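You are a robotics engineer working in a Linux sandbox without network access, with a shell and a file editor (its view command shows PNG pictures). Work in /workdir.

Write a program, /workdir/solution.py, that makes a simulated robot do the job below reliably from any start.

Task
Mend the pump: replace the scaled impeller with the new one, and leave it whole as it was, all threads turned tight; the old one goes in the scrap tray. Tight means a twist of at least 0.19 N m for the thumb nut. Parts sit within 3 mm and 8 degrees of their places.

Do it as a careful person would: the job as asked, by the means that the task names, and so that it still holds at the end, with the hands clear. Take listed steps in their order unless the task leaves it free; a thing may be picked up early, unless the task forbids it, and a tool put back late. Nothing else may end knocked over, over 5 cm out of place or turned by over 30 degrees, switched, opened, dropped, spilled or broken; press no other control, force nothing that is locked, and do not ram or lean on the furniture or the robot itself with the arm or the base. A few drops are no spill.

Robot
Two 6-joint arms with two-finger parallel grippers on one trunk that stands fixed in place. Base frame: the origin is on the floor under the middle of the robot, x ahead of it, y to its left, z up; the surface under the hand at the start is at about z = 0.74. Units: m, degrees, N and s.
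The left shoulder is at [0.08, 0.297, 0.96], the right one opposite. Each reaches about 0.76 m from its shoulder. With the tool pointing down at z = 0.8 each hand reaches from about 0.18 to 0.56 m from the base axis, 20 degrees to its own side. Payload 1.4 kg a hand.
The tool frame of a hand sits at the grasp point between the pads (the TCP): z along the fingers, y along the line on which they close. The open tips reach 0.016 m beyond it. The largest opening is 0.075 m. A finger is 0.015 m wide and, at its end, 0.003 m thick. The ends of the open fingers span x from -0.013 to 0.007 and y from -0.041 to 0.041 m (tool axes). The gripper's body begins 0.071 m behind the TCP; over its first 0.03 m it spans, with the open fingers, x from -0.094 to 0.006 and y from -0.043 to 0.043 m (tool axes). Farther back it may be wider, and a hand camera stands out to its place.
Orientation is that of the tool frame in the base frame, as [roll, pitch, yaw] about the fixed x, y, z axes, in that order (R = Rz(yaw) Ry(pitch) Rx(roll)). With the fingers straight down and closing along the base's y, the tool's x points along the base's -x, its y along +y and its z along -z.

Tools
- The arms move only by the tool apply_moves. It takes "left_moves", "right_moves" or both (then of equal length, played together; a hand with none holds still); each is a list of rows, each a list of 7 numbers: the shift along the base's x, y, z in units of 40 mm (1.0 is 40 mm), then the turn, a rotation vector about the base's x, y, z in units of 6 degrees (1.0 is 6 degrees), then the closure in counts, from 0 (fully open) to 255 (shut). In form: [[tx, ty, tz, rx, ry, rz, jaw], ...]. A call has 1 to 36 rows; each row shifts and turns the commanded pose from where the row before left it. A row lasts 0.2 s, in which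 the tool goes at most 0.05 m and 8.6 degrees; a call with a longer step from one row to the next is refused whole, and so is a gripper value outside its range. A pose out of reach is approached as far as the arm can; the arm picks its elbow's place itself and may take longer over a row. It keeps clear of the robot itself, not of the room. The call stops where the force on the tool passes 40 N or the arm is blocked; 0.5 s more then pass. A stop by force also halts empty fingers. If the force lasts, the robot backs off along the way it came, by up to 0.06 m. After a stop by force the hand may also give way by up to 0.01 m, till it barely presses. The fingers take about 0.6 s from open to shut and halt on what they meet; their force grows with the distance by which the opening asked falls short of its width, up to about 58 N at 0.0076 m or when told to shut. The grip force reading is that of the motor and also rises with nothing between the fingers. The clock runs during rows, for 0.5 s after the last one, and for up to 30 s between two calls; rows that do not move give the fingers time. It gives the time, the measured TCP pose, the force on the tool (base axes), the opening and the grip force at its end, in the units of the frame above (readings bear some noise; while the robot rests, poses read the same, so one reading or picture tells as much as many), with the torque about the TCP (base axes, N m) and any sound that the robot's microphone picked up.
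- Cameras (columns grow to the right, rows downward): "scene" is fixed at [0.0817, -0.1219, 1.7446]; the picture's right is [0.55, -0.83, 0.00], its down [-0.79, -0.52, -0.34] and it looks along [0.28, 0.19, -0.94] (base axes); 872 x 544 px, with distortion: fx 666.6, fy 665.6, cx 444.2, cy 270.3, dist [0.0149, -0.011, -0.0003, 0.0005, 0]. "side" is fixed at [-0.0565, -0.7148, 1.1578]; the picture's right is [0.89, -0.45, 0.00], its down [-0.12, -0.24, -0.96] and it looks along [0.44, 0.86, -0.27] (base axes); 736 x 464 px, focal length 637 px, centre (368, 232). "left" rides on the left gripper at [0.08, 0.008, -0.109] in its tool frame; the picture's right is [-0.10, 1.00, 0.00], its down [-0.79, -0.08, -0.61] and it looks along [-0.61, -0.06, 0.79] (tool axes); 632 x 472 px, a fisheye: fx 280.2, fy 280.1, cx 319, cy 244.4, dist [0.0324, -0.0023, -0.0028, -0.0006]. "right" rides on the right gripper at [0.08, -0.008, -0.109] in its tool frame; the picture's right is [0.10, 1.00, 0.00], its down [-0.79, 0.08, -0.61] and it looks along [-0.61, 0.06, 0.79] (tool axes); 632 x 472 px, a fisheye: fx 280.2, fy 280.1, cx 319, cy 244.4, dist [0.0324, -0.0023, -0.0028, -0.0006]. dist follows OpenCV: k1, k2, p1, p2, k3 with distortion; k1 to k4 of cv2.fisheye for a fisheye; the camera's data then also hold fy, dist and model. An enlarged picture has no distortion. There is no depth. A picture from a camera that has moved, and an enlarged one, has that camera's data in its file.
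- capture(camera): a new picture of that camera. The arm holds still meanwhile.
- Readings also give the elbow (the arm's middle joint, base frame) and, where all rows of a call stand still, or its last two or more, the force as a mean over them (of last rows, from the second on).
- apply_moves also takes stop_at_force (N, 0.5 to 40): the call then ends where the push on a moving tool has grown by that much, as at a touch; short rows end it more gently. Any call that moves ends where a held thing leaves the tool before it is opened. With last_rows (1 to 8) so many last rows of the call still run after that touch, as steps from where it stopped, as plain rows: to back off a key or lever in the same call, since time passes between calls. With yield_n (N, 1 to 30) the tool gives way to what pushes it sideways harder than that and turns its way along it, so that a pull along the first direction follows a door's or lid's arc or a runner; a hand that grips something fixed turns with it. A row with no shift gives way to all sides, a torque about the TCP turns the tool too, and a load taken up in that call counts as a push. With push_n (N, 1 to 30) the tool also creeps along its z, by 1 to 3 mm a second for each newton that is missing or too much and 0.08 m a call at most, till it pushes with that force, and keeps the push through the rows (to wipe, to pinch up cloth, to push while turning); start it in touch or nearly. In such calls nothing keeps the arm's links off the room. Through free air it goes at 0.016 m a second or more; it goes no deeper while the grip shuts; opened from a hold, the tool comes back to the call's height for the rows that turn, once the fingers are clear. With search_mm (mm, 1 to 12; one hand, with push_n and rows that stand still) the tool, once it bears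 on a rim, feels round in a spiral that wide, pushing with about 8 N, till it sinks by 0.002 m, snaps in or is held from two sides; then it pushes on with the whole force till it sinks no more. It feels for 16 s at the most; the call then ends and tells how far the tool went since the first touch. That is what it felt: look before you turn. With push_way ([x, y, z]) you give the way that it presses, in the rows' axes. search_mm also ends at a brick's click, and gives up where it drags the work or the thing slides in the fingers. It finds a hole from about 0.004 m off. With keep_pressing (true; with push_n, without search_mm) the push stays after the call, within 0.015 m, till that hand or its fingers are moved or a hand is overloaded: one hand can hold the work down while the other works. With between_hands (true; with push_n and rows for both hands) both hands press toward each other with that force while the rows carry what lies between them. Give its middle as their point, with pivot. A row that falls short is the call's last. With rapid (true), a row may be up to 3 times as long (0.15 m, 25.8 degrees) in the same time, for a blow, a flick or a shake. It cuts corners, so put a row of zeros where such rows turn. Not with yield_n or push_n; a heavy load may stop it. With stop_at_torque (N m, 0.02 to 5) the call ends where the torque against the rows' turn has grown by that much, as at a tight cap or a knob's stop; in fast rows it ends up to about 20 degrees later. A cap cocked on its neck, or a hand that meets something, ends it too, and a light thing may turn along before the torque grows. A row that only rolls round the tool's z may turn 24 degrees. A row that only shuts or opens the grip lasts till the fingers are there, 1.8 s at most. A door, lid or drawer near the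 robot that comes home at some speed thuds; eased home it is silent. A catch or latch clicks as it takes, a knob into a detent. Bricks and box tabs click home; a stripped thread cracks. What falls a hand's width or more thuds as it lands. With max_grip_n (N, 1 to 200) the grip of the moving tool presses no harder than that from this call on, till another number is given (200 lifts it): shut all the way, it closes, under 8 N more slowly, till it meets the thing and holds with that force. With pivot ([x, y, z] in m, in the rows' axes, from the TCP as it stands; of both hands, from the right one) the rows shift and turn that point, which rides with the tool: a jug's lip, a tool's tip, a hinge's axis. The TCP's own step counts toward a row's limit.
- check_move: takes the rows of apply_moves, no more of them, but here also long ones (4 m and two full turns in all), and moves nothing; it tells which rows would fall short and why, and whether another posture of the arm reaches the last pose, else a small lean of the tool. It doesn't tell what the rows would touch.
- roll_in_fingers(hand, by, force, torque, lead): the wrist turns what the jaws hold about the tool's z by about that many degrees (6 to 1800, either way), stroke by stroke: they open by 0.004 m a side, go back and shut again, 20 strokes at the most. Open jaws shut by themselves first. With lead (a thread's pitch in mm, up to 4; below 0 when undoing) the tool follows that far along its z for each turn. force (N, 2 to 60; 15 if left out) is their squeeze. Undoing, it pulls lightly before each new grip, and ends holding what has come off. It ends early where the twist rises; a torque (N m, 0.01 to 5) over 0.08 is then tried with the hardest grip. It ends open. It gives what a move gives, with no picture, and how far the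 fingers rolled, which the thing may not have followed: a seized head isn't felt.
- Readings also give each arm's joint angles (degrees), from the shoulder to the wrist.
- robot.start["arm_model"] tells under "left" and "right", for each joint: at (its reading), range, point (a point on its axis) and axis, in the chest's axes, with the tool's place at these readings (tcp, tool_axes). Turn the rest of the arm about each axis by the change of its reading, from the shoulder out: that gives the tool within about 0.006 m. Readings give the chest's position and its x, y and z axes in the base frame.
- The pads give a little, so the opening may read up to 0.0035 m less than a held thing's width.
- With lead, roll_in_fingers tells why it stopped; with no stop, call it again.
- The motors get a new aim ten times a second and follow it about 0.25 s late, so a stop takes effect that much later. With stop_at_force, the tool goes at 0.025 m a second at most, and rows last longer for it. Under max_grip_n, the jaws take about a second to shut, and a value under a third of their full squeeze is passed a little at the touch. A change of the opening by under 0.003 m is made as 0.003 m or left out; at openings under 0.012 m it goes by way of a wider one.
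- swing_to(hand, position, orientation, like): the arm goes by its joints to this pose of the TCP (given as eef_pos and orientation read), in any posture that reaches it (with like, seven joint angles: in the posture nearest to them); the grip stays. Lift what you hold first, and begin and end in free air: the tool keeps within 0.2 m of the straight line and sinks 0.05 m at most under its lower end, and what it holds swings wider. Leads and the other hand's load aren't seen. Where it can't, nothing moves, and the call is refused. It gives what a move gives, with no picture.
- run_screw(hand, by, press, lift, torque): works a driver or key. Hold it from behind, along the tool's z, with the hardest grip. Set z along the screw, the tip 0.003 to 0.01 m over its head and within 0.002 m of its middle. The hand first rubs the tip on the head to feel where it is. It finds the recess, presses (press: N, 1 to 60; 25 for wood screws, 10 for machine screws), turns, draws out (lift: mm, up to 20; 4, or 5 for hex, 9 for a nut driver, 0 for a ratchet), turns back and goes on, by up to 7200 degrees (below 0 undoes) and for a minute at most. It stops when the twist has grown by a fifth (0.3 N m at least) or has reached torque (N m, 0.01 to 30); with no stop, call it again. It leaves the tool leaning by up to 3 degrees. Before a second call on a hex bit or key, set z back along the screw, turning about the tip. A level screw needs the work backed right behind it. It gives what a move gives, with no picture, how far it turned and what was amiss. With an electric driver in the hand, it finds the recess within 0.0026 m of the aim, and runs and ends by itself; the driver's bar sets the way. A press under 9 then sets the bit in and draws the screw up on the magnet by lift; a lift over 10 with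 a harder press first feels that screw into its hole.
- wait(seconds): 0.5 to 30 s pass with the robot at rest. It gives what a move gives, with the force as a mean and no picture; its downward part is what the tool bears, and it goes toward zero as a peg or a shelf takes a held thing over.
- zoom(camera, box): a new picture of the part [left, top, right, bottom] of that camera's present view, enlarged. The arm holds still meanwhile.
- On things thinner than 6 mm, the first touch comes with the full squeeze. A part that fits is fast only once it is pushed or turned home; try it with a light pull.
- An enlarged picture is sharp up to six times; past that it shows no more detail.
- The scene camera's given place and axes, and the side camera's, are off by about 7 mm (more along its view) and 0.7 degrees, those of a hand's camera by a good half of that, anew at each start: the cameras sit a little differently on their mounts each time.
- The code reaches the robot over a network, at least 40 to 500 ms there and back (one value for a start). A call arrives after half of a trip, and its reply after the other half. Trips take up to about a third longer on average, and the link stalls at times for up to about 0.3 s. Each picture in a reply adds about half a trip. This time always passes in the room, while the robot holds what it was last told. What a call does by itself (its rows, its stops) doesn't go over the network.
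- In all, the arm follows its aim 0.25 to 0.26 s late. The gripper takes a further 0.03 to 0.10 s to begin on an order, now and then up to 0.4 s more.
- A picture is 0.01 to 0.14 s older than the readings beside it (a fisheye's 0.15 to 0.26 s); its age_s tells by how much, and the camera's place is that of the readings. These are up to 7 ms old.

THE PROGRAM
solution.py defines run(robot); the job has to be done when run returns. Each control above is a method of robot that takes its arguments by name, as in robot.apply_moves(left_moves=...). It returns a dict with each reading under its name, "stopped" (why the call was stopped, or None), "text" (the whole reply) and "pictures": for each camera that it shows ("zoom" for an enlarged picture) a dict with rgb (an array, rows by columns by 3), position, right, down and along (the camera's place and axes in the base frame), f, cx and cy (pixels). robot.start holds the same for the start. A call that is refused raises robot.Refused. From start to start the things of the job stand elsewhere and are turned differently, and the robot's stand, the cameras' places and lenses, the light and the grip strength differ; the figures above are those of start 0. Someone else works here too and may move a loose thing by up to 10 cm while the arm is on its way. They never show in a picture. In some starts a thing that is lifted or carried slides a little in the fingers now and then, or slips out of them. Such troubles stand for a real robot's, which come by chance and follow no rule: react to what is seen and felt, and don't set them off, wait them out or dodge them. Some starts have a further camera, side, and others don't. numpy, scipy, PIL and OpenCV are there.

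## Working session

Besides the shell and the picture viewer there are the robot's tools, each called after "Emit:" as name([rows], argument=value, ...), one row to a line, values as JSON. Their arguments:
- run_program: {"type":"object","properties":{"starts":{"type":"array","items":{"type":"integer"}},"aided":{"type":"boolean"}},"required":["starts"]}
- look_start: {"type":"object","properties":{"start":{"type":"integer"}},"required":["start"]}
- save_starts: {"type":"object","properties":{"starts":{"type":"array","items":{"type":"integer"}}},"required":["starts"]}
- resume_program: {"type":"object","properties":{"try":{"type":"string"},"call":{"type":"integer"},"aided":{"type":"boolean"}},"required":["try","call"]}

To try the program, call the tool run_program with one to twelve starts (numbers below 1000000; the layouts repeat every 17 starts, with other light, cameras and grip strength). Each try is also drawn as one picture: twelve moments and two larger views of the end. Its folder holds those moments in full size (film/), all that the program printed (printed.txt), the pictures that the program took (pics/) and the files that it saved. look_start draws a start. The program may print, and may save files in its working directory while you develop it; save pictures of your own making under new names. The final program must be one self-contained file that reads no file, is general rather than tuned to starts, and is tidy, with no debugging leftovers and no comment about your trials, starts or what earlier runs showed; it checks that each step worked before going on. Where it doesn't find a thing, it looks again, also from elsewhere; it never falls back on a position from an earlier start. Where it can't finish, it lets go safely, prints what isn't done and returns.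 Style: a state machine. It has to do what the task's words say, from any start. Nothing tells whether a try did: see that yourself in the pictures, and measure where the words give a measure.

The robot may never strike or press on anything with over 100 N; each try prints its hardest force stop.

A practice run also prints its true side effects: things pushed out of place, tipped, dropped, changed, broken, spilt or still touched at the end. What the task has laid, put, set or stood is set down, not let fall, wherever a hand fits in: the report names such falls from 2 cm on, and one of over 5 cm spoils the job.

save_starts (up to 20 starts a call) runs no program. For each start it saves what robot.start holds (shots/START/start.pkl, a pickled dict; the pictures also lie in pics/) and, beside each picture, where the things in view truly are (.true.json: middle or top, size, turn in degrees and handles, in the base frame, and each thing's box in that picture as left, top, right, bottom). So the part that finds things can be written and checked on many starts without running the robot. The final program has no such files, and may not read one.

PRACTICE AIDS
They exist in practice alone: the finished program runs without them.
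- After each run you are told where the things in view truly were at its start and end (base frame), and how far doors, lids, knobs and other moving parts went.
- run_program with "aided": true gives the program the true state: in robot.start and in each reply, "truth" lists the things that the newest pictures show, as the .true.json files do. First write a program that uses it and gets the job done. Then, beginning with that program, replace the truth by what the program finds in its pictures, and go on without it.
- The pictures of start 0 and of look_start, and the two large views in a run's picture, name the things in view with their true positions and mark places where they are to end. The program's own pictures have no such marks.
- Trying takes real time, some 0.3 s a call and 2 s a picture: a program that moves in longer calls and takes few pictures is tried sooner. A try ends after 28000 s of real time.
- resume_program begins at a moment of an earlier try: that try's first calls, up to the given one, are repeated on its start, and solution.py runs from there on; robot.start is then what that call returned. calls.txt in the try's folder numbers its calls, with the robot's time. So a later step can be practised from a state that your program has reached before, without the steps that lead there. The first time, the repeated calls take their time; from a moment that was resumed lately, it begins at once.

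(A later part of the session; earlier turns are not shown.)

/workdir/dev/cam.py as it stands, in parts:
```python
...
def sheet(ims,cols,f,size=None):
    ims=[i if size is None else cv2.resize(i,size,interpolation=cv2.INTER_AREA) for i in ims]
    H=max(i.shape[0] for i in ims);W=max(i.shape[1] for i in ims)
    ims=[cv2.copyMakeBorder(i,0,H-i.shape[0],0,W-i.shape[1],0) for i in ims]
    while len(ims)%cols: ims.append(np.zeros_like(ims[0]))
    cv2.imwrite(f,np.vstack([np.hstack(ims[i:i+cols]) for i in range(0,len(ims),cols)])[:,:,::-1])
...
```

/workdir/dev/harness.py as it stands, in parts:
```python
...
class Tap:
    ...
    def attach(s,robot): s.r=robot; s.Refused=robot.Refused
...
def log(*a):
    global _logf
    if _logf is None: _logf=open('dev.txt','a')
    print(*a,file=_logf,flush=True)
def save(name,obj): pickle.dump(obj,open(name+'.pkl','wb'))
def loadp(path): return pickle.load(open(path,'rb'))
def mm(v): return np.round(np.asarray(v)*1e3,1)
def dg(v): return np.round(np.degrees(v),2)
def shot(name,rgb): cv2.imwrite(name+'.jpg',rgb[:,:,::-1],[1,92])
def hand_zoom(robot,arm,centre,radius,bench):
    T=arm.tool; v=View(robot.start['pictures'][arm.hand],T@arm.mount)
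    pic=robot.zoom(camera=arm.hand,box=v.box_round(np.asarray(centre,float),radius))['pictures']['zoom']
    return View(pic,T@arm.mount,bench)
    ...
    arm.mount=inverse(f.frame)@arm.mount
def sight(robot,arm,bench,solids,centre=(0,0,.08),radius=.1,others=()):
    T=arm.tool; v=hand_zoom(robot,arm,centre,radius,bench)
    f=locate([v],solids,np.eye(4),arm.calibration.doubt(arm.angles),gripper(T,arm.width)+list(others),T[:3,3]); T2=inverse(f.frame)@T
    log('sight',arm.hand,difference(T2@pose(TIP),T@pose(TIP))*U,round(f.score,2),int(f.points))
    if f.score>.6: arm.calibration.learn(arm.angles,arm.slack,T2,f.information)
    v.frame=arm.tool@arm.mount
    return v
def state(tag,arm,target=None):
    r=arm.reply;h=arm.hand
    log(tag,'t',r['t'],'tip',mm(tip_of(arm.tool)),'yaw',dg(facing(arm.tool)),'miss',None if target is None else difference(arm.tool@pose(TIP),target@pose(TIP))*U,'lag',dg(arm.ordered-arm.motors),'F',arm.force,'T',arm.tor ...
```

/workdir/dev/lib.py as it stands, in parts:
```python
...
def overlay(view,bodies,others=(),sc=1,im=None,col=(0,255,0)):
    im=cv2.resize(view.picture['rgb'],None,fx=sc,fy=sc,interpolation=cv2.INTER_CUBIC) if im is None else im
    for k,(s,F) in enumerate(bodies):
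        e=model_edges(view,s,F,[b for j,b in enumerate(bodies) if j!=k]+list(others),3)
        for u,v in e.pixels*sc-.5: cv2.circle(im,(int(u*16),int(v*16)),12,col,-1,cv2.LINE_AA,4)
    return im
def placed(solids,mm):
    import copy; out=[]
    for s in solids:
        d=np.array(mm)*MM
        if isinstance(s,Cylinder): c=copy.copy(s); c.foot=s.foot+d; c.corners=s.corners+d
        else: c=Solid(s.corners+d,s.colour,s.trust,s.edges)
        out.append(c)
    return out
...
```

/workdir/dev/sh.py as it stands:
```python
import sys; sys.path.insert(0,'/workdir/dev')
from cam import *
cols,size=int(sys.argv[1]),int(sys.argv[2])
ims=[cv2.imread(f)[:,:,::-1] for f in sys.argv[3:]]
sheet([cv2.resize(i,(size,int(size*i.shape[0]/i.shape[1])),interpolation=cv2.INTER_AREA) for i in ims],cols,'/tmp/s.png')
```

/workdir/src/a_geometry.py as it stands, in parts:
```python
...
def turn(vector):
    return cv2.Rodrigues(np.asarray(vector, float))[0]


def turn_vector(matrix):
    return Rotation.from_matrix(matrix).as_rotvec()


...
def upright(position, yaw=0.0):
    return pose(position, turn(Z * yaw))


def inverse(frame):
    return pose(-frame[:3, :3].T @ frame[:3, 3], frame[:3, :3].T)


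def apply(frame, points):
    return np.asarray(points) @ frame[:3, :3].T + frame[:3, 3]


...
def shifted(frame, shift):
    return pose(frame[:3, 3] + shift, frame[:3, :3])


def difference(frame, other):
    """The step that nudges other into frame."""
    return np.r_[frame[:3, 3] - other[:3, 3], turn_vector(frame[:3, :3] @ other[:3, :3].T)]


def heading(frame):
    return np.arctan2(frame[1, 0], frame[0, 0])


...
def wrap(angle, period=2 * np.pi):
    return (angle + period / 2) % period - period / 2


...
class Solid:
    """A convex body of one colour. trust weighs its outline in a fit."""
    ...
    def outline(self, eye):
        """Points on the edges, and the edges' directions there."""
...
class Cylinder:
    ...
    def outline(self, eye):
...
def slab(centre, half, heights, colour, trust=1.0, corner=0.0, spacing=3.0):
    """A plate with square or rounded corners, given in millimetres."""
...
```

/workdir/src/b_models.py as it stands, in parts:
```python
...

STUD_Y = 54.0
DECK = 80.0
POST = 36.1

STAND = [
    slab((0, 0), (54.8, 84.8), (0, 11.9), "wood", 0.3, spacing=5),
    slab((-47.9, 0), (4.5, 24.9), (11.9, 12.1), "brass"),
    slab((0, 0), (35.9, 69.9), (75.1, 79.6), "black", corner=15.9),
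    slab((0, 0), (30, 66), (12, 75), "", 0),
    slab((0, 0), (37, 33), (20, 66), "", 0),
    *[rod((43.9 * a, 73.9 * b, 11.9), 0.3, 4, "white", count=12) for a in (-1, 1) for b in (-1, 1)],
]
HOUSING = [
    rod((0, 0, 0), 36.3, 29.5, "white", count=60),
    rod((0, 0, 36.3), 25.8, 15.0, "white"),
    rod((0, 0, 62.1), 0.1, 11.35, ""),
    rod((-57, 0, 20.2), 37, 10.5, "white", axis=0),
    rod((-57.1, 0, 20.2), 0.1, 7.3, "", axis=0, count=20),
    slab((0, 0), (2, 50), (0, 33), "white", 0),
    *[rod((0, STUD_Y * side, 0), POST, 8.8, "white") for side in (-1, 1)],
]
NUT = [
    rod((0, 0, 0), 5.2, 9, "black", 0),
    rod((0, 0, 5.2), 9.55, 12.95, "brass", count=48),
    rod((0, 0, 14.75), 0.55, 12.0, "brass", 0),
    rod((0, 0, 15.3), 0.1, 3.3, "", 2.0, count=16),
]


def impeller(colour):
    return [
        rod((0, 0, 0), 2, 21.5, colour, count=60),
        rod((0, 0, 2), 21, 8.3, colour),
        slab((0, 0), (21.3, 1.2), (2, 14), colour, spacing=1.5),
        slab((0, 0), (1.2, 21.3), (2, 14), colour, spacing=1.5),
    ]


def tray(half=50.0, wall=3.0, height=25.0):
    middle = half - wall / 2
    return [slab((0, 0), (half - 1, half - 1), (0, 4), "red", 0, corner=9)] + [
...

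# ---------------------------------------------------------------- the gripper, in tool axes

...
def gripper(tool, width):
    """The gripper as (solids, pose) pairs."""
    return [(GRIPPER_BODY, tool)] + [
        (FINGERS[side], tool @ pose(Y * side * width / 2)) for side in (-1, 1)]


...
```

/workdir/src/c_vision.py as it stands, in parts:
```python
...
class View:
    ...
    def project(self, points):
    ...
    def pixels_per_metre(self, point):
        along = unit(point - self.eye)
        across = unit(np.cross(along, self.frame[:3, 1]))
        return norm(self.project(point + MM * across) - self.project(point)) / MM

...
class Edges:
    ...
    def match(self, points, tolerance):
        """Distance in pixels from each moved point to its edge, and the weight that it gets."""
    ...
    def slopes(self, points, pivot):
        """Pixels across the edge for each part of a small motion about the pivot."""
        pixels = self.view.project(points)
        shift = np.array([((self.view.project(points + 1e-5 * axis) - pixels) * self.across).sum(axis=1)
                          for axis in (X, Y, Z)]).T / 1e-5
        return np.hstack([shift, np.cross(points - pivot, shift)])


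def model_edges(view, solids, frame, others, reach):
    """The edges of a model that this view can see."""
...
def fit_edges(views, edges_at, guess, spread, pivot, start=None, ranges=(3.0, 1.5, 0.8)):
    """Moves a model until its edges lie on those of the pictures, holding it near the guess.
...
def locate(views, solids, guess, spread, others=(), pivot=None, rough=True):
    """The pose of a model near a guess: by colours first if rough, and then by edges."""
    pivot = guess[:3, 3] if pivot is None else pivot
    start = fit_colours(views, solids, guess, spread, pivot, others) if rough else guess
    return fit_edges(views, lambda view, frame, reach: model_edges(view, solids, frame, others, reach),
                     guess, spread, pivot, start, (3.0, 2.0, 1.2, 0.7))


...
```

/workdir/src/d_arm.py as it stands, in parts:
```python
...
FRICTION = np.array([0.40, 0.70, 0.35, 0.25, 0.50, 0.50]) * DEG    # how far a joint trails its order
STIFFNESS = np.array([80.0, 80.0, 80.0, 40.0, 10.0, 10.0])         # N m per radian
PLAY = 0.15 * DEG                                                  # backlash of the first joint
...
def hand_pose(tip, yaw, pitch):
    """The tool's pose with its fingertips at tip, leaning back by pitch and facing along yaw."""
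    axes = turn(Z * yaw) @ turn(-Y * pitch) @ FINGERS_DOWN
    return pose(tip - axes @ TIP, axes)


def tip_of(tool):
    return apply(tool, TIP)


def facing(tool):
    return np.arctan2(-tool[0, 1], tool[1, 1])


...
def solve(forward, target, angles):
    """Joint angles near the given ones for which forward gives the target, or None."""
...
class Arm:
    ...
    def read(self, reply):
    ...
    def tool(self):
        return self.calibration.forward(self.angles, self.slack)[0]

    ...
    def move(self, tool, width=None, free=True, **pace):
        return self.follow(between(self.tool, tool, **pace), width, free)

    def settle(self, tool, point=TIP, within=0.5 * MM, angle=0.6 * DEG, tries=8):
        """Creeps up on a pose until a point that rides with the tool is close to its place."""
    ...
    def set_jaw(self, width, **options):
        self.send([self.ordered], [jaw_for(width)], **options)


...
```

```bash
cd /workdir; cat > dev/ba.py <<'EOF'
from harness import *
from scipy.spatial import cKDTree
def allpts(solids,eye): return np.vstack([s.outline(eye)[0] for s in solids if s.trust])
def ba(groups,G,keys,sched=(2,2,1.5,1.5,1,1,1,.7,.7,.5,.5)):
    """groups: dict(views=[View], build=f(G)->solids, frame=pose, others=[...], spread=...)"""
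    for width in sched:
        H=np.eye(len(keys))*.5; b=np.zeros(len(keys)); sc=[]
        for g in groups:
            S=g['build'](G); Sk=[g['build']({**G,k:G[k]+1e-3}) for k in keys]
            f=fit_edges(g['views'],lambda v,F,r:model_edges(v,S,F,g['others'],r),g.setdefault('guess',g['frame']),g['spread'],g['guess'][:3,3]+g.get('pivot',0),g['frame'],(width,))
            F=g['frame']=f.frame; sc.append(f.score); g['score']=f.score
            JG=[];JP=[];W=[];Rr=[]
            for v in g['views']:
                reach=max(width*MM*v.pixels_per_metre(F[:3,3]+g.get('pivot',0)),2+1.5*width)
                e=model_edges(v,S,F,g['others'],reach); eye=apply(inverse(F),v.eye)
                if not len(e.points): continue
                P=apply(F,allpts(S,eye)); idx=cKDTree(P).query(e.points)[1]
                miss,w=e.match(e.points,.4*reach); col=[]
                for s in Sk:
                    Q=allpts(s,eye)
                    d=((v.project(apply(F,Q)[idx])-e.pixels)*e.across).sum(1)/1e-3 if len(Q)==len(P) else np.zeros(len(idx))
                    col.append(np.where(np.abs(d)<200,d,0))
                JG.append(np.array(col).T); JP.append(e.slopes(e.points,F[:3,3]+g.get('pivot',0))); W.append(w*e.trust/(.4*reach)**2); Rr.append(miss)
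            JG,JP,w,r=np.vstack(JG),np.vstack(JP),np.concatenate(W),np.concatenate(Rr)
            N=np.linalg.inv((JP.T*w)@JP+np.diag(1/np.square(g['spread']))); C=(JG.T*w)@JP
            H+=(JG.T*w)@JG-C@N@C.T; b+=(JG.T*w)@r
        dx=np.linalg.solve(H,b); G={**G,**{k:G[k]+x for k,x in zip(keys,dx)}}
        print(width,np.round(np.mean(sc),2),np.abs(dx).max().round(2),end=' | ',flush=True)
    print(); print({k:round(float(G[k]),2) for k in keys}); return G
def show(groups,G,sel,cols=3,size=500):
    ims=[]
    for gi,vi in sel:
        g=groups[gi]; ims.append(overlay(g['views'][vi],[(g['build'](G),g['frame'])],g['others']))
    sheet(ims,cols,'/tmp/s.png',(size,size))
def turned(solids,yaw):
    out=[]
    for s in solids: out.append(s if isinstance(s,Cylinder) else Solid(s.corners@turn(Z*yaw).T,s.colour,s.trust,s.edges))
    return out
EOF
cat > dev/t9.py <<'EOF'
from ba import *
V12={n:(v,T,w) for n,v,T,w in loadp('/workdir/runs/012_start0/views.pkl')}; V13={n:(v,T,w) for n,v,T,w in loadp('/workdir/runs/013_start0/views.pkl')}
G=dict(deck=79.8,deck0=75.1,dx=35.9,dy=69.9,corner=15.9,sy=54,sr=3,st=122.5,r0=81.5,r1=84,rr=24,sh=3,stop=101,st2=102,sh2=2,yaw=0,seat=87,ih=1.6,ir=21.5,hr=8.4,ht=22.5,hr2=6.8,ht2=24,vr=20.3,vt=1.4,vh=13.5,iyaw=0,sth=114)
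def stand(G): return STAND[:2]+[slab((0,0),(G['dx'],G['dy']),(G['deck0'],G['deck']),'black',corner=G['corner'])]+STAND[3:]+[rod((0,s*G['sy'],80),G['st']-80,G['sr'],'steel',count=30) for s in(-1,1)]+[rod((0,0,G['r0']),G['r1']-G['r0'],G['rr'],'red',count=60),rod((0,0,80),7,22.5,'black',0)]
def bare(G): return stand(G)+turned([slab((0,0),(G['sh'],)*2,(87,G['stop']),'steel',spacing=1),slab((0,0),(G['sh2'],)*2,(G['st2']-.1,G['st2']),'steel2',spacing=1)],G['yaw']*DEG)
def imp(G,c='scale'): return [rod((0,0,0),G['ih'],G['ir'],c,count=60),rod((0,0,2),G['ht']-2,G['hr'],c),rod((0,0,G['ht2']-.1),.1,G['hr2'],c),slab((0,0),(G['vr'],G['vt']),(2,G['vh']),c,spacing=1.5),slab((0,0),(G['vt'],G['vr']),(2,G['vh']),c,spacing=1.5)]
def full(G): return stand(G)+placed(turned(imp(G),G['iyaw']*DEG),(0,0,G['seat']))
sp=np.r_[np.full(3,4*MM),np.full(3,1*DEG)]
groups=[]
for V,b in((V12,full),(V13,bare)):
    for k in range(6):
        if V is V12 and k==4: continue
        v,T,w=V[f'o{k}']; vs=[v]+([V[f'q{k}'][0]] if k<5 else [])
        groups.append(dict(views=vs,build=b,frame=np.eye(4),others=gripper(T,w),spread=sp,pivot=Z*.09))
if __name__=='__main__':
    G=ba(groups,G,[k for k in G if k not in('sth','seat')])
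    print([round(g['score'],2) for g in groups]); save('fit9',G)
    show(groups,G,[(0,1),(3,1),(4,0),(5,1),(8,1),(10,0)])
EOF
cd dev; time python3 t9.py
```

```text
2 0.76 0.79 | 2 0.83 0.71 | 1.5 0.81 0.31 | 1.5 0.81 0.21 | 1 0.76 0.16 | 1 0.77 0.18 | 1 0.78 0.2 | 0.7 0.74 0.12 | 0.7 0.73 0.14 | 0.5 0.7 0.15 | 0.5 0.7 0.14 | 
{'deck': 79.51, 'deck0': 74.48, 'dx': 35.89, 'dy': 70.03, 'corner': 15.91, 'sy': 54.23, 'sr': 2.8, 'st': 123.17, 'r0': 81.42, 'r1': 84.23, 'rr': 24.93, 'sh': 3.54, 'stop': 102.42, 'st2': 102.42, 'sh2': 2.5, 'yaw': -0.07, 'ih': 1.99, 'ir': 21.59, 'hr': 8.54, 'ht': 22.99, 'hr2': 7.08, 'ht2': 24.59, 'vr': 21.24, 'vt': 1.08, 'vh': 13.41, 'iyaw': 0.04}
[np.float64(0.85), np.float64(0.85), np.float64(0.81), np.float64(0.83), np.float64(0.55), np.float64(0.2), np.float64(0.79), np.float64(0.77), np.float64(0.82), np.float64(0.8), np.float64(0.45)]
real	0m36.399s
user	0m38.312s
sys	0m0.908s
```

View /tmp/s.png

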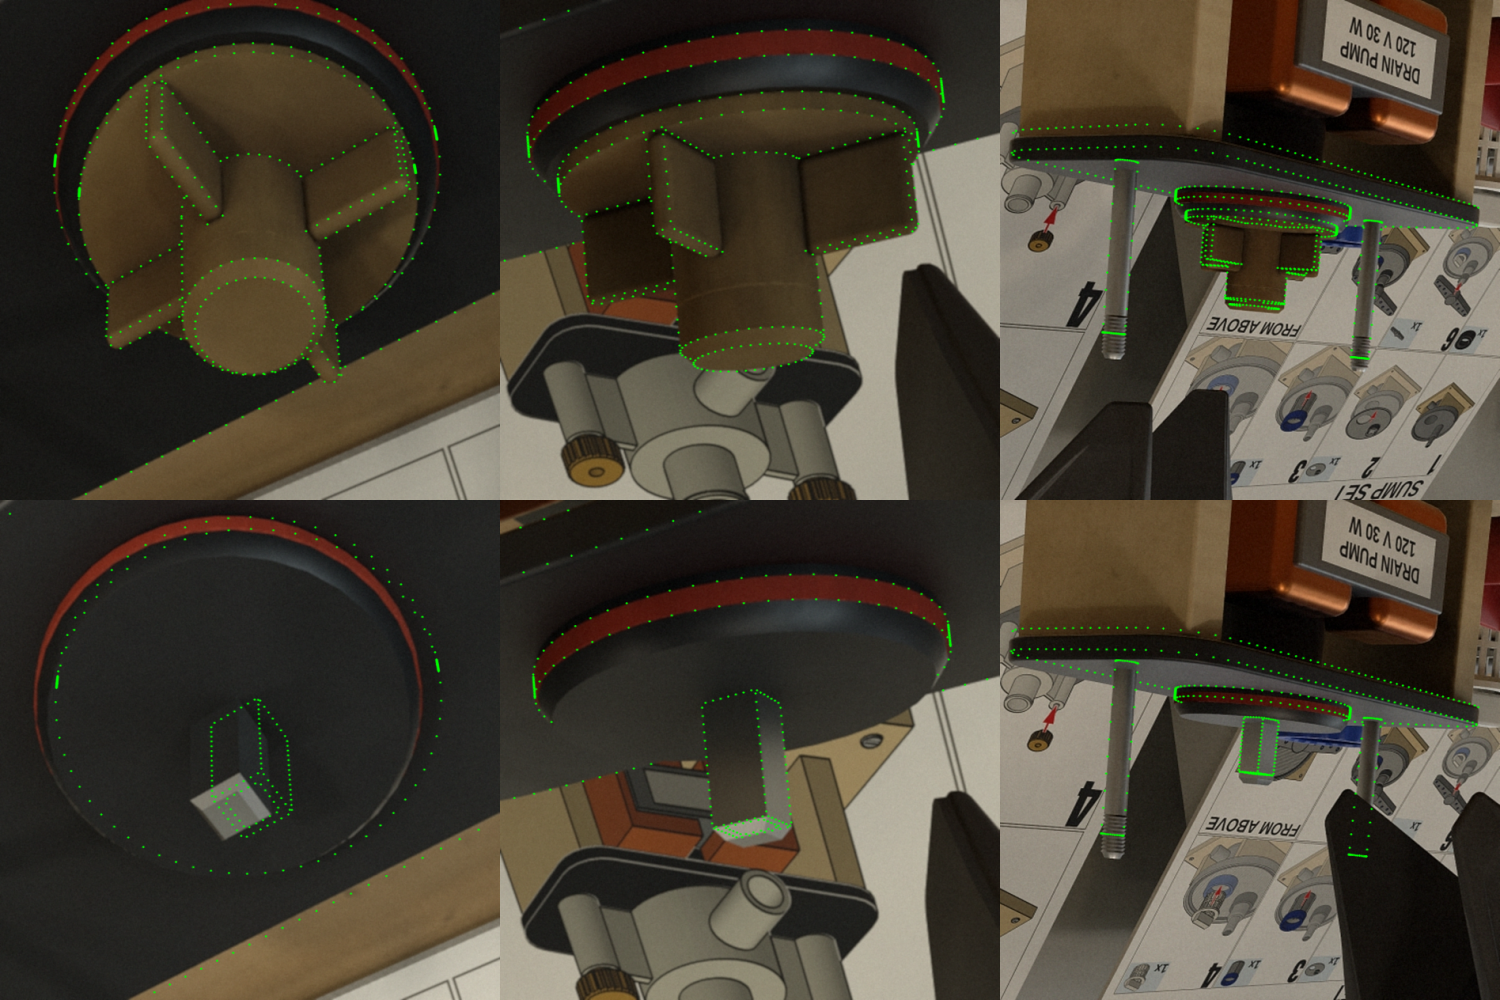

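```bash
cd /workdir/dev; cat > t10.py <<'EOF'
from t9 import *
G=loadp('fit9.pkl'); G.update(deck=80,deck0=75.5,st=125.3,stop=103,st2=104,sr=2.95)
for g in groups:
    f=locate(g['views'],g['build'](G),np.eye(4),sp,g['others'],Z*.09); g['frame']=f.frame; print(round(f.score,2),end=' ')
G=ba(groups,G,[k for k in G if k not in('sth','seat','deck')],(1.5,1.5,1,1,1,.7,.7,.5,.5))
print([round(float(g['score']),2) for g in groups]); save('fit10',G)
show(groups,G,[(0,0),(5,1),(10,0)],size=600)
EOF
time python3 t10.py
```

```text
0.82 0.86 0.85 0.5 0.37 0.77 0.62 0.8 0.6 0.37 0.33 1.5 0.78 0.34 | 1.5 0.8 0.2 | 1 0.73 0.12 | 1 0.74 0.16 | 1 0.74 0.14 | 0.7 0.69 0.17 | 0.7 0.69 0.16 | 0.5 0.66 0.16 | 0.5 0.66 0.19 | 
{'deck0': 74.63, 'dx': 36.03, 'dy': 70.35, 'corner': 16.1, 'sy': 54.47, 'sr': 2.87, 'st': 125.79, 'r0': 81.62, 'r1': 84.47, 'rr': 25.07, 'sh': 3.56, 'stop': 102.93, 'st2': 104.5, 'sh2': 2.57, 'yaw': -0.1, 'ih': 2.15, 'ir': 21.69, 'hr': 8.59, 'ht': 23.2, 'hr2': 7.14, 'ht2': 24.86, 'vr': 21.32, 'vt': 1.07, 'vh': 13.55, 'iyaw': 0.09}
[0.83, 0.85, 0.8, 0.74, 0.38, 0.77, 0.63, 0.76, 0.74, 0.43, 0.32]
real	0m31.475s
user	0m43.128s
sys	0m0.439s
```

View /tmp/s.png

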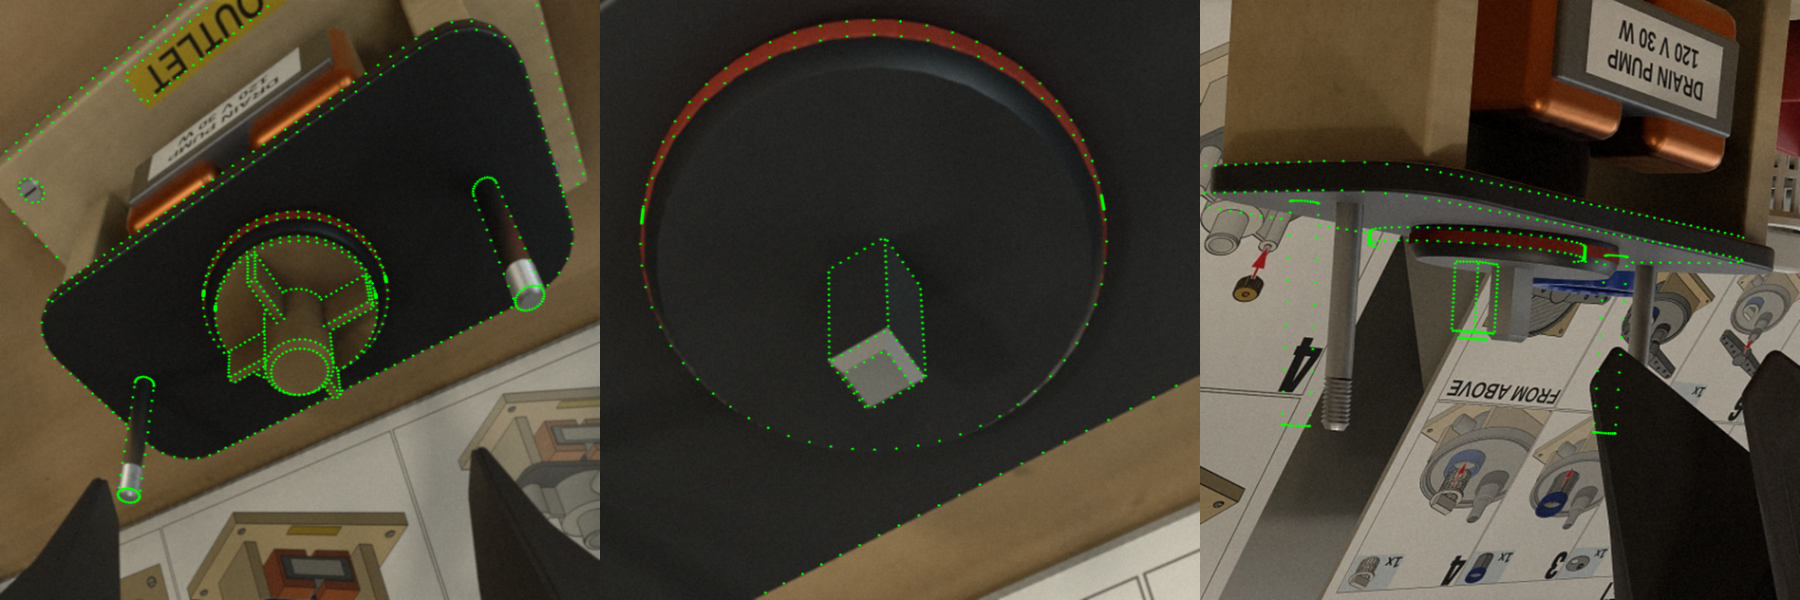

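```bash
cd /workdir; python3 - <<'EOF'
s=open('src/b_models.py').read()
a=s.index('STUD_Y = 54.0'); b=s.index('# ---------------------------------------------------------------- the gripper')
s=s[:a]+'''STUD_Y = 54.0
STUD_TOP = 126.0
DECK = 80.0
POST = 36.1
SEAT = 87.0
SHAFT_TOP = 104.0

STAND = [
    slab((0, 0), (54.8, 84.8), (0, 11.9), "wood", 0.3, spacing=5),
    slab((-47.9, 0), (4.5, 24.9), (11.9, 12.1), "brass"),
    slab((0, 0), (35.9, 70.0), (74.8, 79.7), "black", corner=16),
    slab((0, 0), (30, 66), (12, 75), "", 0),
    slab((0, 0), (37, 33), (20, 66), "", 0),
    *[rod((43.9 * a, 73.9 * b, 11.9), 0.3, 4, "white", count=12) for a in (-1, 1) for b in (-1, 1)],
    *[rod((0, STUD_Y * side, DECK), 45.3, 2.87, "steel", count=24) for side in (-1, 1)],
    rod((0, 0, 81.4), 2.8, 24.9, "red", count=60),
    rod((0, 0, DECK), 7, 22.5, "black", 0),
    slab((0, 0), (3.5, 3.5), (SEAT, 102.5), "steel", spacing=1.5),
    slab((0, 0), (2.5, 2.5), (103.9, SHAFT_TOP), "steel", spacing=1.5),
]
HOUSING = [
    rod((0, 0, 0), 36.3, 29.5, "white", count=60),
    rod((0, 0, 36.3), 25.8, 15.0, "white"),
    rod((0, 0, 62.1), 0.1, 11.35, ""),
    rod((-57, 0, 20.2), 37, 10.5, "white", axis=0),
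    rod((-57.1, 0, 20.2), 0.1, 7.3, "", axis=0, count=20),
    slab((0, 0), (2, 50), (0, 33), "white", 0),
    *[rod((0, STUD_Y * side, 0), POST, 8.8, "white") for side in (-1, 1)],
]
NUT = [
    rod((0, 0, 0), 5.2, 7, "brass", 0.5),
    rod((0, 0, 5.2), 9.55, 12.95, "brass", count=48),
    rod((0, 0, 14.75), 0.55, 12.0, "brass", 0),
    rod((0, 0, 15.3), 0.1, 3.3, "", 2.0, count=16),
]


def impeller(colour):
    return [
        rod((0, 0, 0), 1.9, 21.55, colour, count=60),
        rod((0, 0, 1.9), 20.8, 8.53, colour),
        rod((0, 0, 24.1), 0.1, 7.1, colour, 0.5),
        slab((0, 0), (21.2, 1.1), (1.9, 13.2), colour, spacing=1.5),
        slab((0, 0), (1.1, 21.2), (1.9, 13.2), colour, spacing=1.5),
    ]


def tray(half=50.0, wall=3.0, height=25.0):
    middle = half - wall / 2
    return [slab((0, 0), (half - 1, half - 1), (0, 4), "red", 0, corner=9)] + [
        slab(centre, size, (0, height), "red", spacing=4) for centre, size in (
            ((middle, 0), (wall / 2, half - 8)), ((-middle, 0), (wall / 2, half - 8)),
            ((0, middle), (half - 8, wall / 2)), ((0, -middle), (half - 8, wall / 2)))]


'''+s[b:]
open('src/b_models.py','w').write(s)
EOF
python3 dev/sh.py 4 450 runs/011_start0/{n1,n2,n3,p70}.jpg runs/012_start0/{h0,h1,h2,h4}.jpg
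```

```text
(no output)
```

View /tmp/s.png

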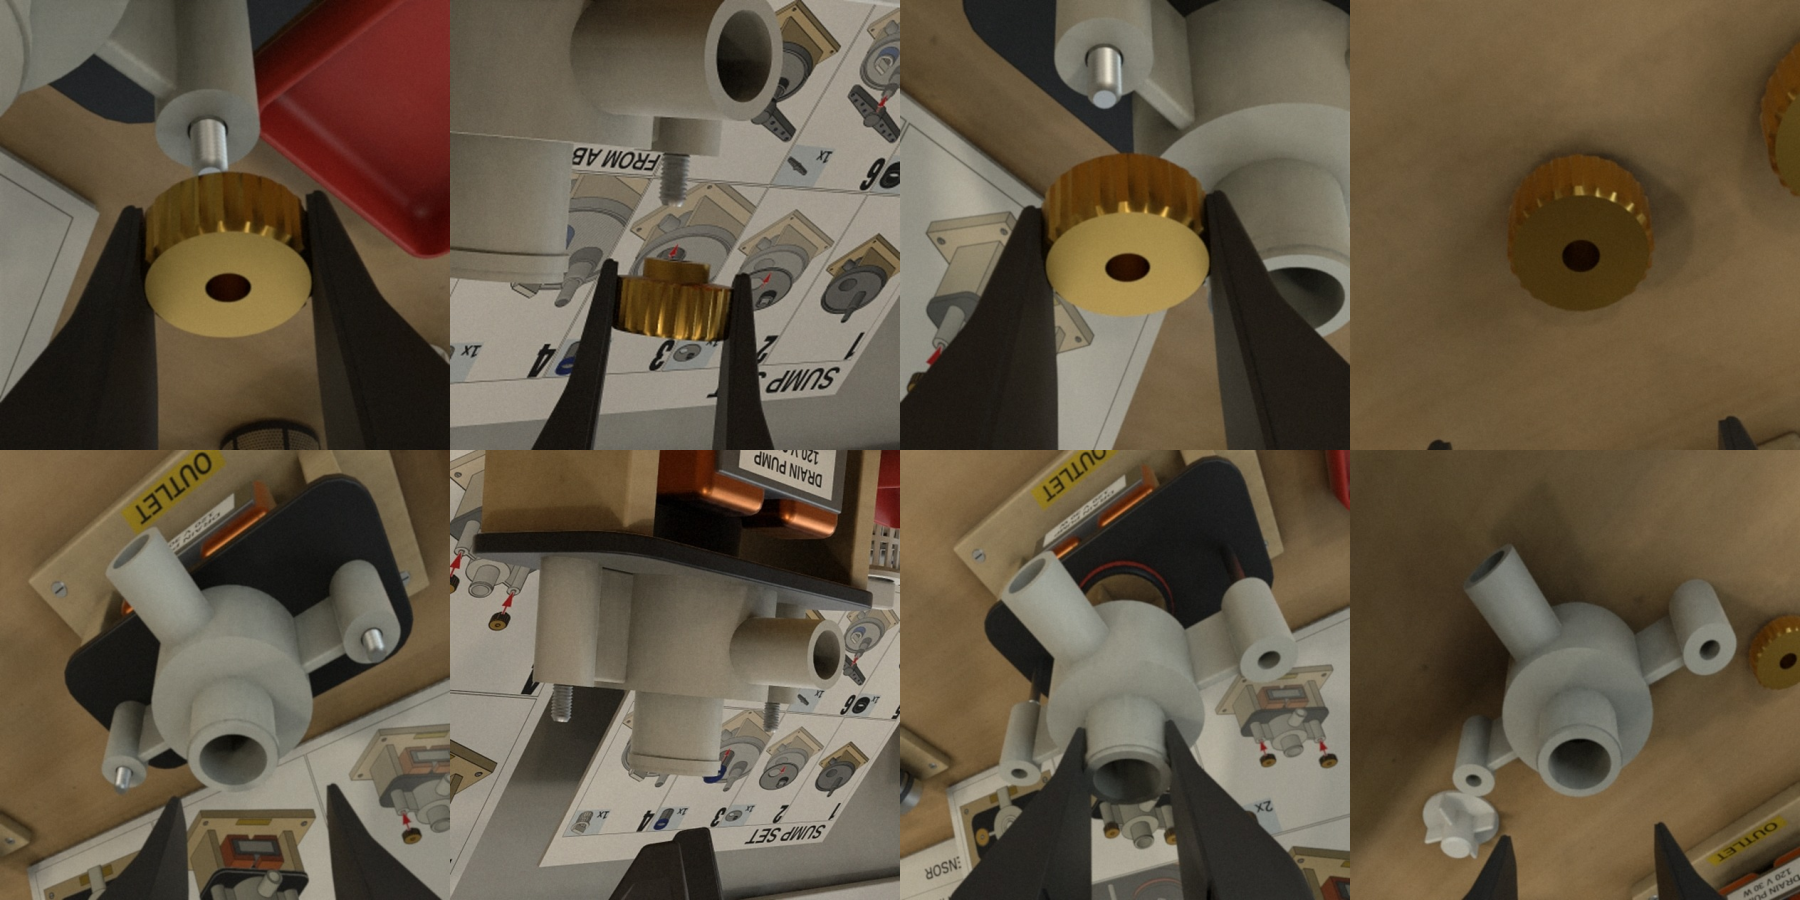

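```bash
cd /workdir/dev
cat > t11.py <<'EOF'
from ba import *
V={}
for r in('011','012','013'):
    for n,v,T,w in loadp(f'/workdir/runs/{r}_start0/views.pkl'): V[n]=(v,T,w)
G=dict(br=29.5,bh=36.3,tr=15,lip=58.5,lr=15.4,top=62.1,ti=11.35,oz=20.2,orr=10.5,pr=8.8,ph=36.1,hole=3.5,rt=2.5,rh=33,n0=5.2,n1=14.75,nr=12.95,n2=15.3,n2r=12.2,nh=3.3,half=50,wall=3,th=25)
def hous(G): return [rod((0,0,0),G['bh'],G['br'],'white',count=60),rod((0,0,G['bh']),G['lip']-G['bh'],G['tr'],'white'),rod((0,0,G['lip']),G['top']-G['lip'],G['lr'],'white'),rod((0,0,G['top']),.1,G['ti'],''),
  rod((-57,0,G['oz']),37,G['orr'],'white',axis=0),rod((-57.1,0,G['oz']),.1,7.3,'',axis=0,count=20),slab((0,0),(G['rt'],50),(0,G['rh']),'white'),
  *[rod((0,54*s,0),G['ph'],G['pr'],'white') for s in(-1,1)],*[rod((0,54*s,G['ph']),.1,G['hole'],'',count=20) for s in(-1,1)]]
def nut(G): return [rod((0,0,0),G['n0'],7,'brass',.5),rod((0,0,G['n0']),G['n1']-G['n0'],G['nr'],'brass',count=48),rod((0,0,G['n2']-.1),.1,G['n2r'],'brass',count=48),rod((0,0,G['n2']),.1,G['nh'],'',2,count=16)]
sp=np.r_[np.full(3,3*MM),np.full(3,1*DEG)]
groups=[]
def add(n,build,frame,spread=sp,pivot=0,rough=False,others=()):
    v,T,w=V[n]; o=gripper(T,w)+list(others); f=locate([v],build(G),frame,spread,o,frame[:3,3]+pivot,rough); print(n,round(f.score,2),difference(f.frame,frame)*U)
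    groups.append(dict(views=[v],build=build,frame=f.frame,others=o,spread=sp,pivot=pivot))
add('h0',lambda G:STAND+placed(hous(G),(0,0,80)),np.eye(4),pivot=Z*.1)
add('h2',hous,upright([0,0,.1275]),pivot=Z*.03)
add('h4',hous,upright([-.1867,.0034,0],-17*DEG),pivot=Z*.03,rough=True)
add('p70',nut,upright([-.132,.072,0]),rough=True); add('p120',nut,upright([-.129,.12,0]),rough=True)
for n in('n1','n3'): add(n,nut,upright(tip_of(V[n][1])-Z*.003),rough=True)
tr=lambda G:tray(G['half'],G['wall'],G['th'])
for n in('t0','t1'): add(n,tr,upright([0,.168,0],-2*DEG),sp*2,rough=True)
G=ba(groups,G,[k for k in G if k not in('half','ph','nr')],(1.5,1,1,1,.7,.7,.5,.5))
print([round(float(g['score']),2) for g in groups])
show(groups,G,[(1,0),(2,0),(3,0),(5,0),(6,0),(8,0)],size=500)
EOF
time python3 t11.py
```

```text
h0 0.79 [ 0.11 -0.12 -0.21 -0.03  0.01 -0.02]
h2 0.84 [ 0.24  0.09 -0.73  0.2  -0.28  0.05]
h4 0.87 [0.92 2.64 0.12 0.12 0.19 0.8 ]
p70 0.88 [-0.56  0.12  0.13  0.44  0.34 -0.  ]
p120 0.92 [-0.91 -0.07  0.52  0.06  0.39 -0.  ]
n1 0.94 [-1.49 -1.87  0.65  0.61  0.14  0.  ]
n3 0.93 [-1.38 -1.8  -3.46 -0.52  0.11 -0.  ]
t0 0.53 [ 0.4   2.11 -1.79 -0.65  1.38  0.05]
t1 0.6 [ 0.61 -0.25  0.14 -0.53  1.87 -0.6 ]
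1.5 0.89 0.23 | 1 0.88 0.29 | 1 0.88 0.72 | 1 0.88 0.89 | 0.7 0.87 11.11 | 0.7 0.59 0.38 | 0.5 0.55 1.25 | 0.5 0.52 0.25 | 
{'br': 29.58, 'bh': 36.02, 'tr': 15.04, 'lip': 58.8, 'lr': 14.98, 'top': 62.07, 'ti': 11.35, 'oz': 20.01, 'orr': 10.61, 'pr': 9.08, 'hole': 3.42, 'rt': 1.92, 'rh': 33.56, 'n0': 15.03, 'n1': 24.13, 'n2': 25.23, 'n2r': 12.05, 'nh': 3.36, 'wall': 2.55, 'th': 24.74}
[0.88, 0.92, 0.94, 0.19, 0.24, 0.17, 0.2, 0.54, 0.59]
real	0m10.181s
user	0m7.840s
sys	0m0.610s
```

```bash
cd /workdir; python3 - <<'EOF'
s=open('src/b_models.py').read()
a=s.index('HOUSING = ['); b=s.index('def impeller')
s=s[:a]+'''HOUSING = [
    rod((0, 0, 0), 36.0, 29.55, "white", count=60),
    rod((0, 0, 36.0), 26.0, 15.0, "white"),
    rod((0, 0, 62.0), 0.1, 11.35, ""),
    rod((-57, 0, 20.0), 37, 10.55, "white", axis=0),
    rod((-57.1, 0, 20.0), 0.1, 7.3, "", axis=0, count=20),
    slab((0, 0), (1.9, 50), (0, 33.5), "white", 0.3),
    *[rod((0, STUD_Y * side, 0), POST, 9.0, "white") for side in (-1, 1)],
    *[rod((0, STUD_Y * side, POST), 0.1, 3.42, "", 2.0, count=16) for side in (-1, 1)],
]
NUT = [
    rod((0, 0, 0), 5.2, 7, "brass", 0.5),
    rod((0, 0, 5.2), 9.55, 12.95, "brass", count=48),
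    rod((0, 0, 14.75), 0.55, 12.05, "brass", 0.5),
    rod((0, 0, 15.3), 0.1, 3.35, "", 2.0, count=16),
]


'''+s[b:]
s=s.replace('wall=3.0, height=25.0','wall=2.6, height=24.8')
open('src/b_models.py','w').write(s)
s=open('src/d_arm.py').read()
s=s.replace("[80.0, 80.0, 80.0, 40.0, 10.0, 10.0]","[80.0, 80.0, 80.0, 10.0, 10.0, 10.0]")
open('src/d_arm.py','w').write(s)
s=open('dev/harness.py').read()
s=s.replace("""gripper(T,arm.width)+list(others),T[:3,3]); T2""","""gripper(T,arm.width)+list(others),T[:3,3],len(arm.calibration.sightings)<2); T2""")
s=s.replace("def sight(robot,arm,bench,solids,centre=(0,0,.08),radius=.1,others=()):","def sight(robot,arm,bench,solids,centre=(0,0,.08),radius=.09,others=()):")
s+='''
def held(robot,arm,bench,solids,guess,radius=.035,spread=None):
    T=arm.tool; F=T@guess; v=hand_zoom(robot,arm,F[:3,3]+Z*.012,radius,bench)
    f=locate([v],solids,F,np.r_[np.full(3,1.5*MM),np.full(3,1.5*DEG)] if spread is None else spread,gripper(T,arm.width),rough=False)
    log('held',difference(f.frame,F)*U,round(f.score,2),np.sqrt(np.diag(np.linalg.inv(f.information+np.eye(6))))*U)
    return inverse(T)@f.frame,overlay(v,[(solids,f.frame)],gripper(T,arm.width))
'''
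open('dev/harness.py','w').write(s)
EOF
cat > solution.py <<'EOF'
import sys; sys.path.insert(0,'/workdir/dev')
from harness import *
def run(real):
    robot,A,B,c=loadp('/workdir/runs/013_start0/ck1.pkl'); robot.attach(real)
    views=[]
    try:
        a=A['left']; b=A['right']; IMP=impeller('white')
        def azi(p,sg=1): return np.arctan2(c[1]+p[1]-.3*sg,.4+p[0])
        def hp(p,pitch=15,yaw=0,sg=1): p=np.array(p)*MM; return hand_pose(p,azi(p,sg)+yaw*DEG,pitch*DEG)
        b.move(hand_pose(np.array([-.10,-.30,.2]),30*DEG,30*DEG))
        a.move(hp((-179,-103,150))); a.move(hp((-179,-103,55)),30*MM)
        F=upright([-.179,-.103,0],148*DEG); v=hand_zoom(robot,a,F[:3,3]+Z*.01,.04,B['left'])
        f=locate([v],IMP,F,np.r_[4*MM,4*MM,1*MM,.3*DEG,.3*DEG,3*DEG],gripper(a.tool,a.width)); F=f.frame; log('imp',round(f.score,2),mm(F[:3,3]),dg(heading(F)))
        shot('a',overlay(v,[(IMP,F)],gripper(a.tool,a.width)))
        T=hp(F[:3,3]/MM+(0,0,15.5)); a.move(T); state('at',a,T); a.settle(T,within=1*MM,tries=3); state('at',a,T); H=inverse(a.tool)@F; a.set_jaw(0); state('shut',a,T)
        H=inverse(a.tool)@F
        a.move(shifted(a.tool,Z*.03)); H,im=held(robot,a,B['left'],IMP,H); shot('b',im)
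        a.move(shifted(a.tool,Z*.12))
        yaw=heading(a.tool@H)+wrap(azi((0,0))-facing(a.tool)); yaw=yaw-wrap(yaw,90*DEG)
        def part(p): return upright(np.array(p)*MM,yaw)@inverse(H)
        a.move(part((0,0,135))); sight(robot,a,B['left'],STAND,others=[(IMP,a.tool@H)])
        b.move(hand_pose(np.array([-.13,-.16,.12]),50*DEG,60*DEG))
        a.move(part((0,0,112))); v=sight(robot,a,B['left'],STAND,others=[(IMP,a.tool@H)]); H,im=held(robot,a,B['left'],IMP,H); shot('c',im)
        shot('d',overlay(v,[(STAND,np.eye(4)),(IMP,a.tool@H)],gripper(a.tool,a.width)))
        log('part',mm((a.tool@H)[:3,3]),dg(turn_vector((a.tool@H)[:3,:3]@turn(-Z*yaw))))
        log('calls',robot.calls); save('ck1',(robot,A,B,c,H,yaw))
    finally: save('calls',robot.log); save('views',views)
EOF
```

```text
(no output)
```

Emit:
resume_program(try="013_start0", call=297, aided=true)

```text
start 0: the program ran to its end; ended at 492 s after 18 calls; force stops 0; side effects: pump impeller is still touched; picture: runs/014_start0/film.png
truly, at the start (base frame, m): new impeller middle [0.281, -0.008, 0.752], turned 148.0 degrees; pump housing middle [0.446, 0.095, 0.851], turned -90.0 degrees; thumb nut middle [0.46, 0.149, 0.864], turned -90.0 degrees; thumb nut middle [0.46, 0.041, 0.864], turned -90.0 degrees; scaled impeller middle [0.46, 0.095, 0.839], turned -90.0 degrees; pump scrap top [0.46, 0.263, 0.744], turned -92.0 degrees; green plug middle [0.371, -0.249, 0.748], turned 0.0 degrees; blue plug middle [0.327, -0.234, 0.748], turned 0.0 degrees; white plug middle [0.283, -0.269, 0.748], turned 0.0 degrees; red plug middle [0.239, -0.224, 0.748], turned 0.0 degrees; yellow plug middle [0.195, -0.254, 0.748], turned 0.0 degrees; scrap tray middle [0.46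, 0.263, 0.752], turned -92.0 degrees; bearing ring middle [0.495, 0.4, 0.746], turned 90.0 degrees; wiring chart middle [0.744, -0.45, 0.873], turned -90.0 degrees; strainer basket middle [0.575, 0.392, 0.767], turned -65.0 degrees; leaflet middle [0.672, 0.006, 0.873], turned -92.0 degrees
truly, at the end (base frame, m): new impeller middle [0.458, 0.096, 0.867], turned -165.0 degrees; pump housing middle [0.26, 0.105, 0.771], turned -107.0 degrees; thumb nut middle [0.331, 0.215, 0.748], turned -75.0 degrees; thumb nut middle [0.327, 0.167, 0.748], turned -115.0 degrees; scaled impeller middle [0.453, 0.265, 0.756], turned -68.0 degrees; pump scrap top [0.46, 0.263, 0.744], turned -92.0 degrees; blue plug middle [0.327, -0.234, 0.748], turned 0.0 degrees; red plug middle [0.239, -0.224, 0.748], turned 0.0 degrees; scrap tray middle [0.46, 0.263, 0.752], turned -92.0 degrees; green plug middle [0.371, -0.249, 0.748], turned 0.0 degrees; leaflet middle [0.672, 0.006, 0.873], turned -92.0 degrees; white plug middle [0.283, -0.269, 0.748], turned 0.0 degrees; yellow plug middle [0.195, -0.254, 0.748], turned 0.0 degrees; bearing ring middle [0.495, 0.4, 0.746], turned 90.0 degrees; strainer basket middle [0.575, 0.392, 0.767], turned -65.0 degrees; filter cylinder middle [0.665, 0.395, 0.774], turned -90.0 degrees
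```

```bash
cd /workdir; cat runs/014_start0/dev.txt | cut -c1-230; R=runs/014_start0; python3 dev/sh.py 4 420 $R/[abcd].jpg
```

```text
imp 0.92 [-179.3 -103.9    0.1] 147.99
at t 477.5 tip [-177.9 -106.4   15.6] yaw -54.53 miss [ 1.45 -2.51  0.03 -0.13 -0.06 -0.07] lag [-0.12  0.19  0.64  0.14  0.16 -0.16] F [-0.2  0.1  4.3] T [ 0.06  0.08 -0.03] w 30.5 g 0.1 
at t 480.3 tip [-180.8 -102.6   15. ] yaw -54.36 miss [-1.51  1.28 -0.57  0.16  0.35  0.1 ] lag [-0.01 -1.08 -0.43  0.72 -0.53 -0.35] F [ 1.8 -2.2 -2.9] T [ 0.08 -0.04  0.01] w 30.5 g 0.1 
shut t 481.4 tip [-181.  -102.8   15.1] yaw -54.4 miss [-1.63  1.07 -0.48  0.12  0.38  0.06] lag [-0.08 -1.07 -0.41  0.72 -0.48 -0.33] F [ 0.16 -0.09 -0.73] T [ 0.03 -0.03  0.01] w 15.8 g 58.1 
held [-1.53  1.41 -0.81  0.91  0.77 -0.4 ] 0.55 [0.23 0.25 0.39 0.65 0.47 0.6 ]
sight left [-0.38 -1.03  0.67 -0.1  -0.16 -0.18] 0.75 431
sight left [-0.39  0.22  0.28  0.04 -0.03  0.05] 0.74 393
held [-2.47  0.64  1.71  0.02  0.03 -0.25] 0.81 [0.14 0.08 0.18 0.36 0.42 0.58]
part [ -2.3   1.1 116.5] [ 0.06 -0.07 -0.13]
calls 315
```

View /tmp/s.png

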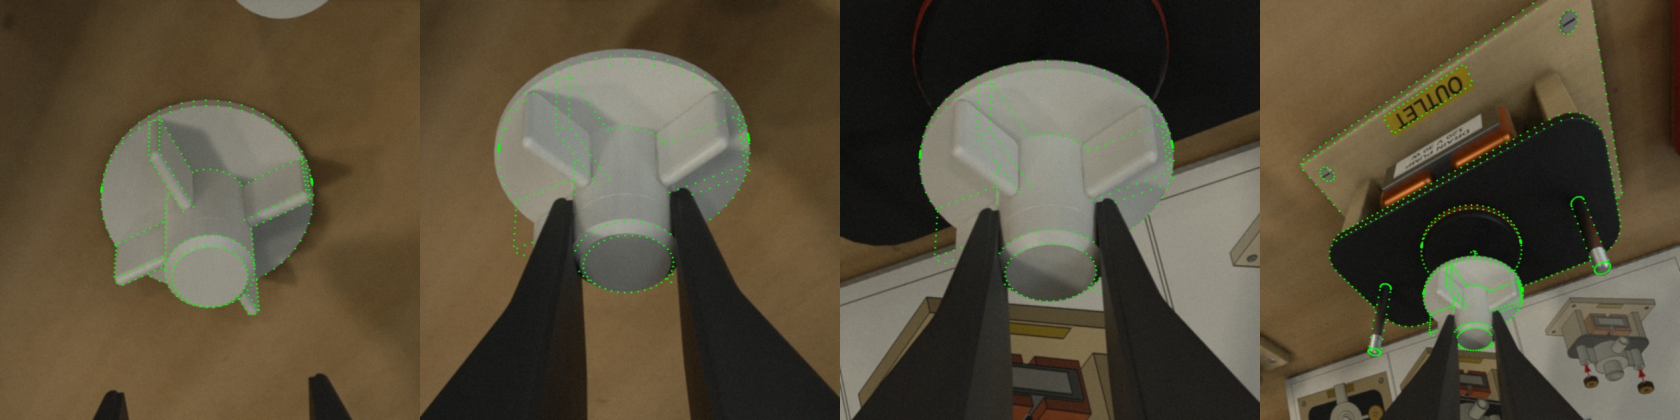

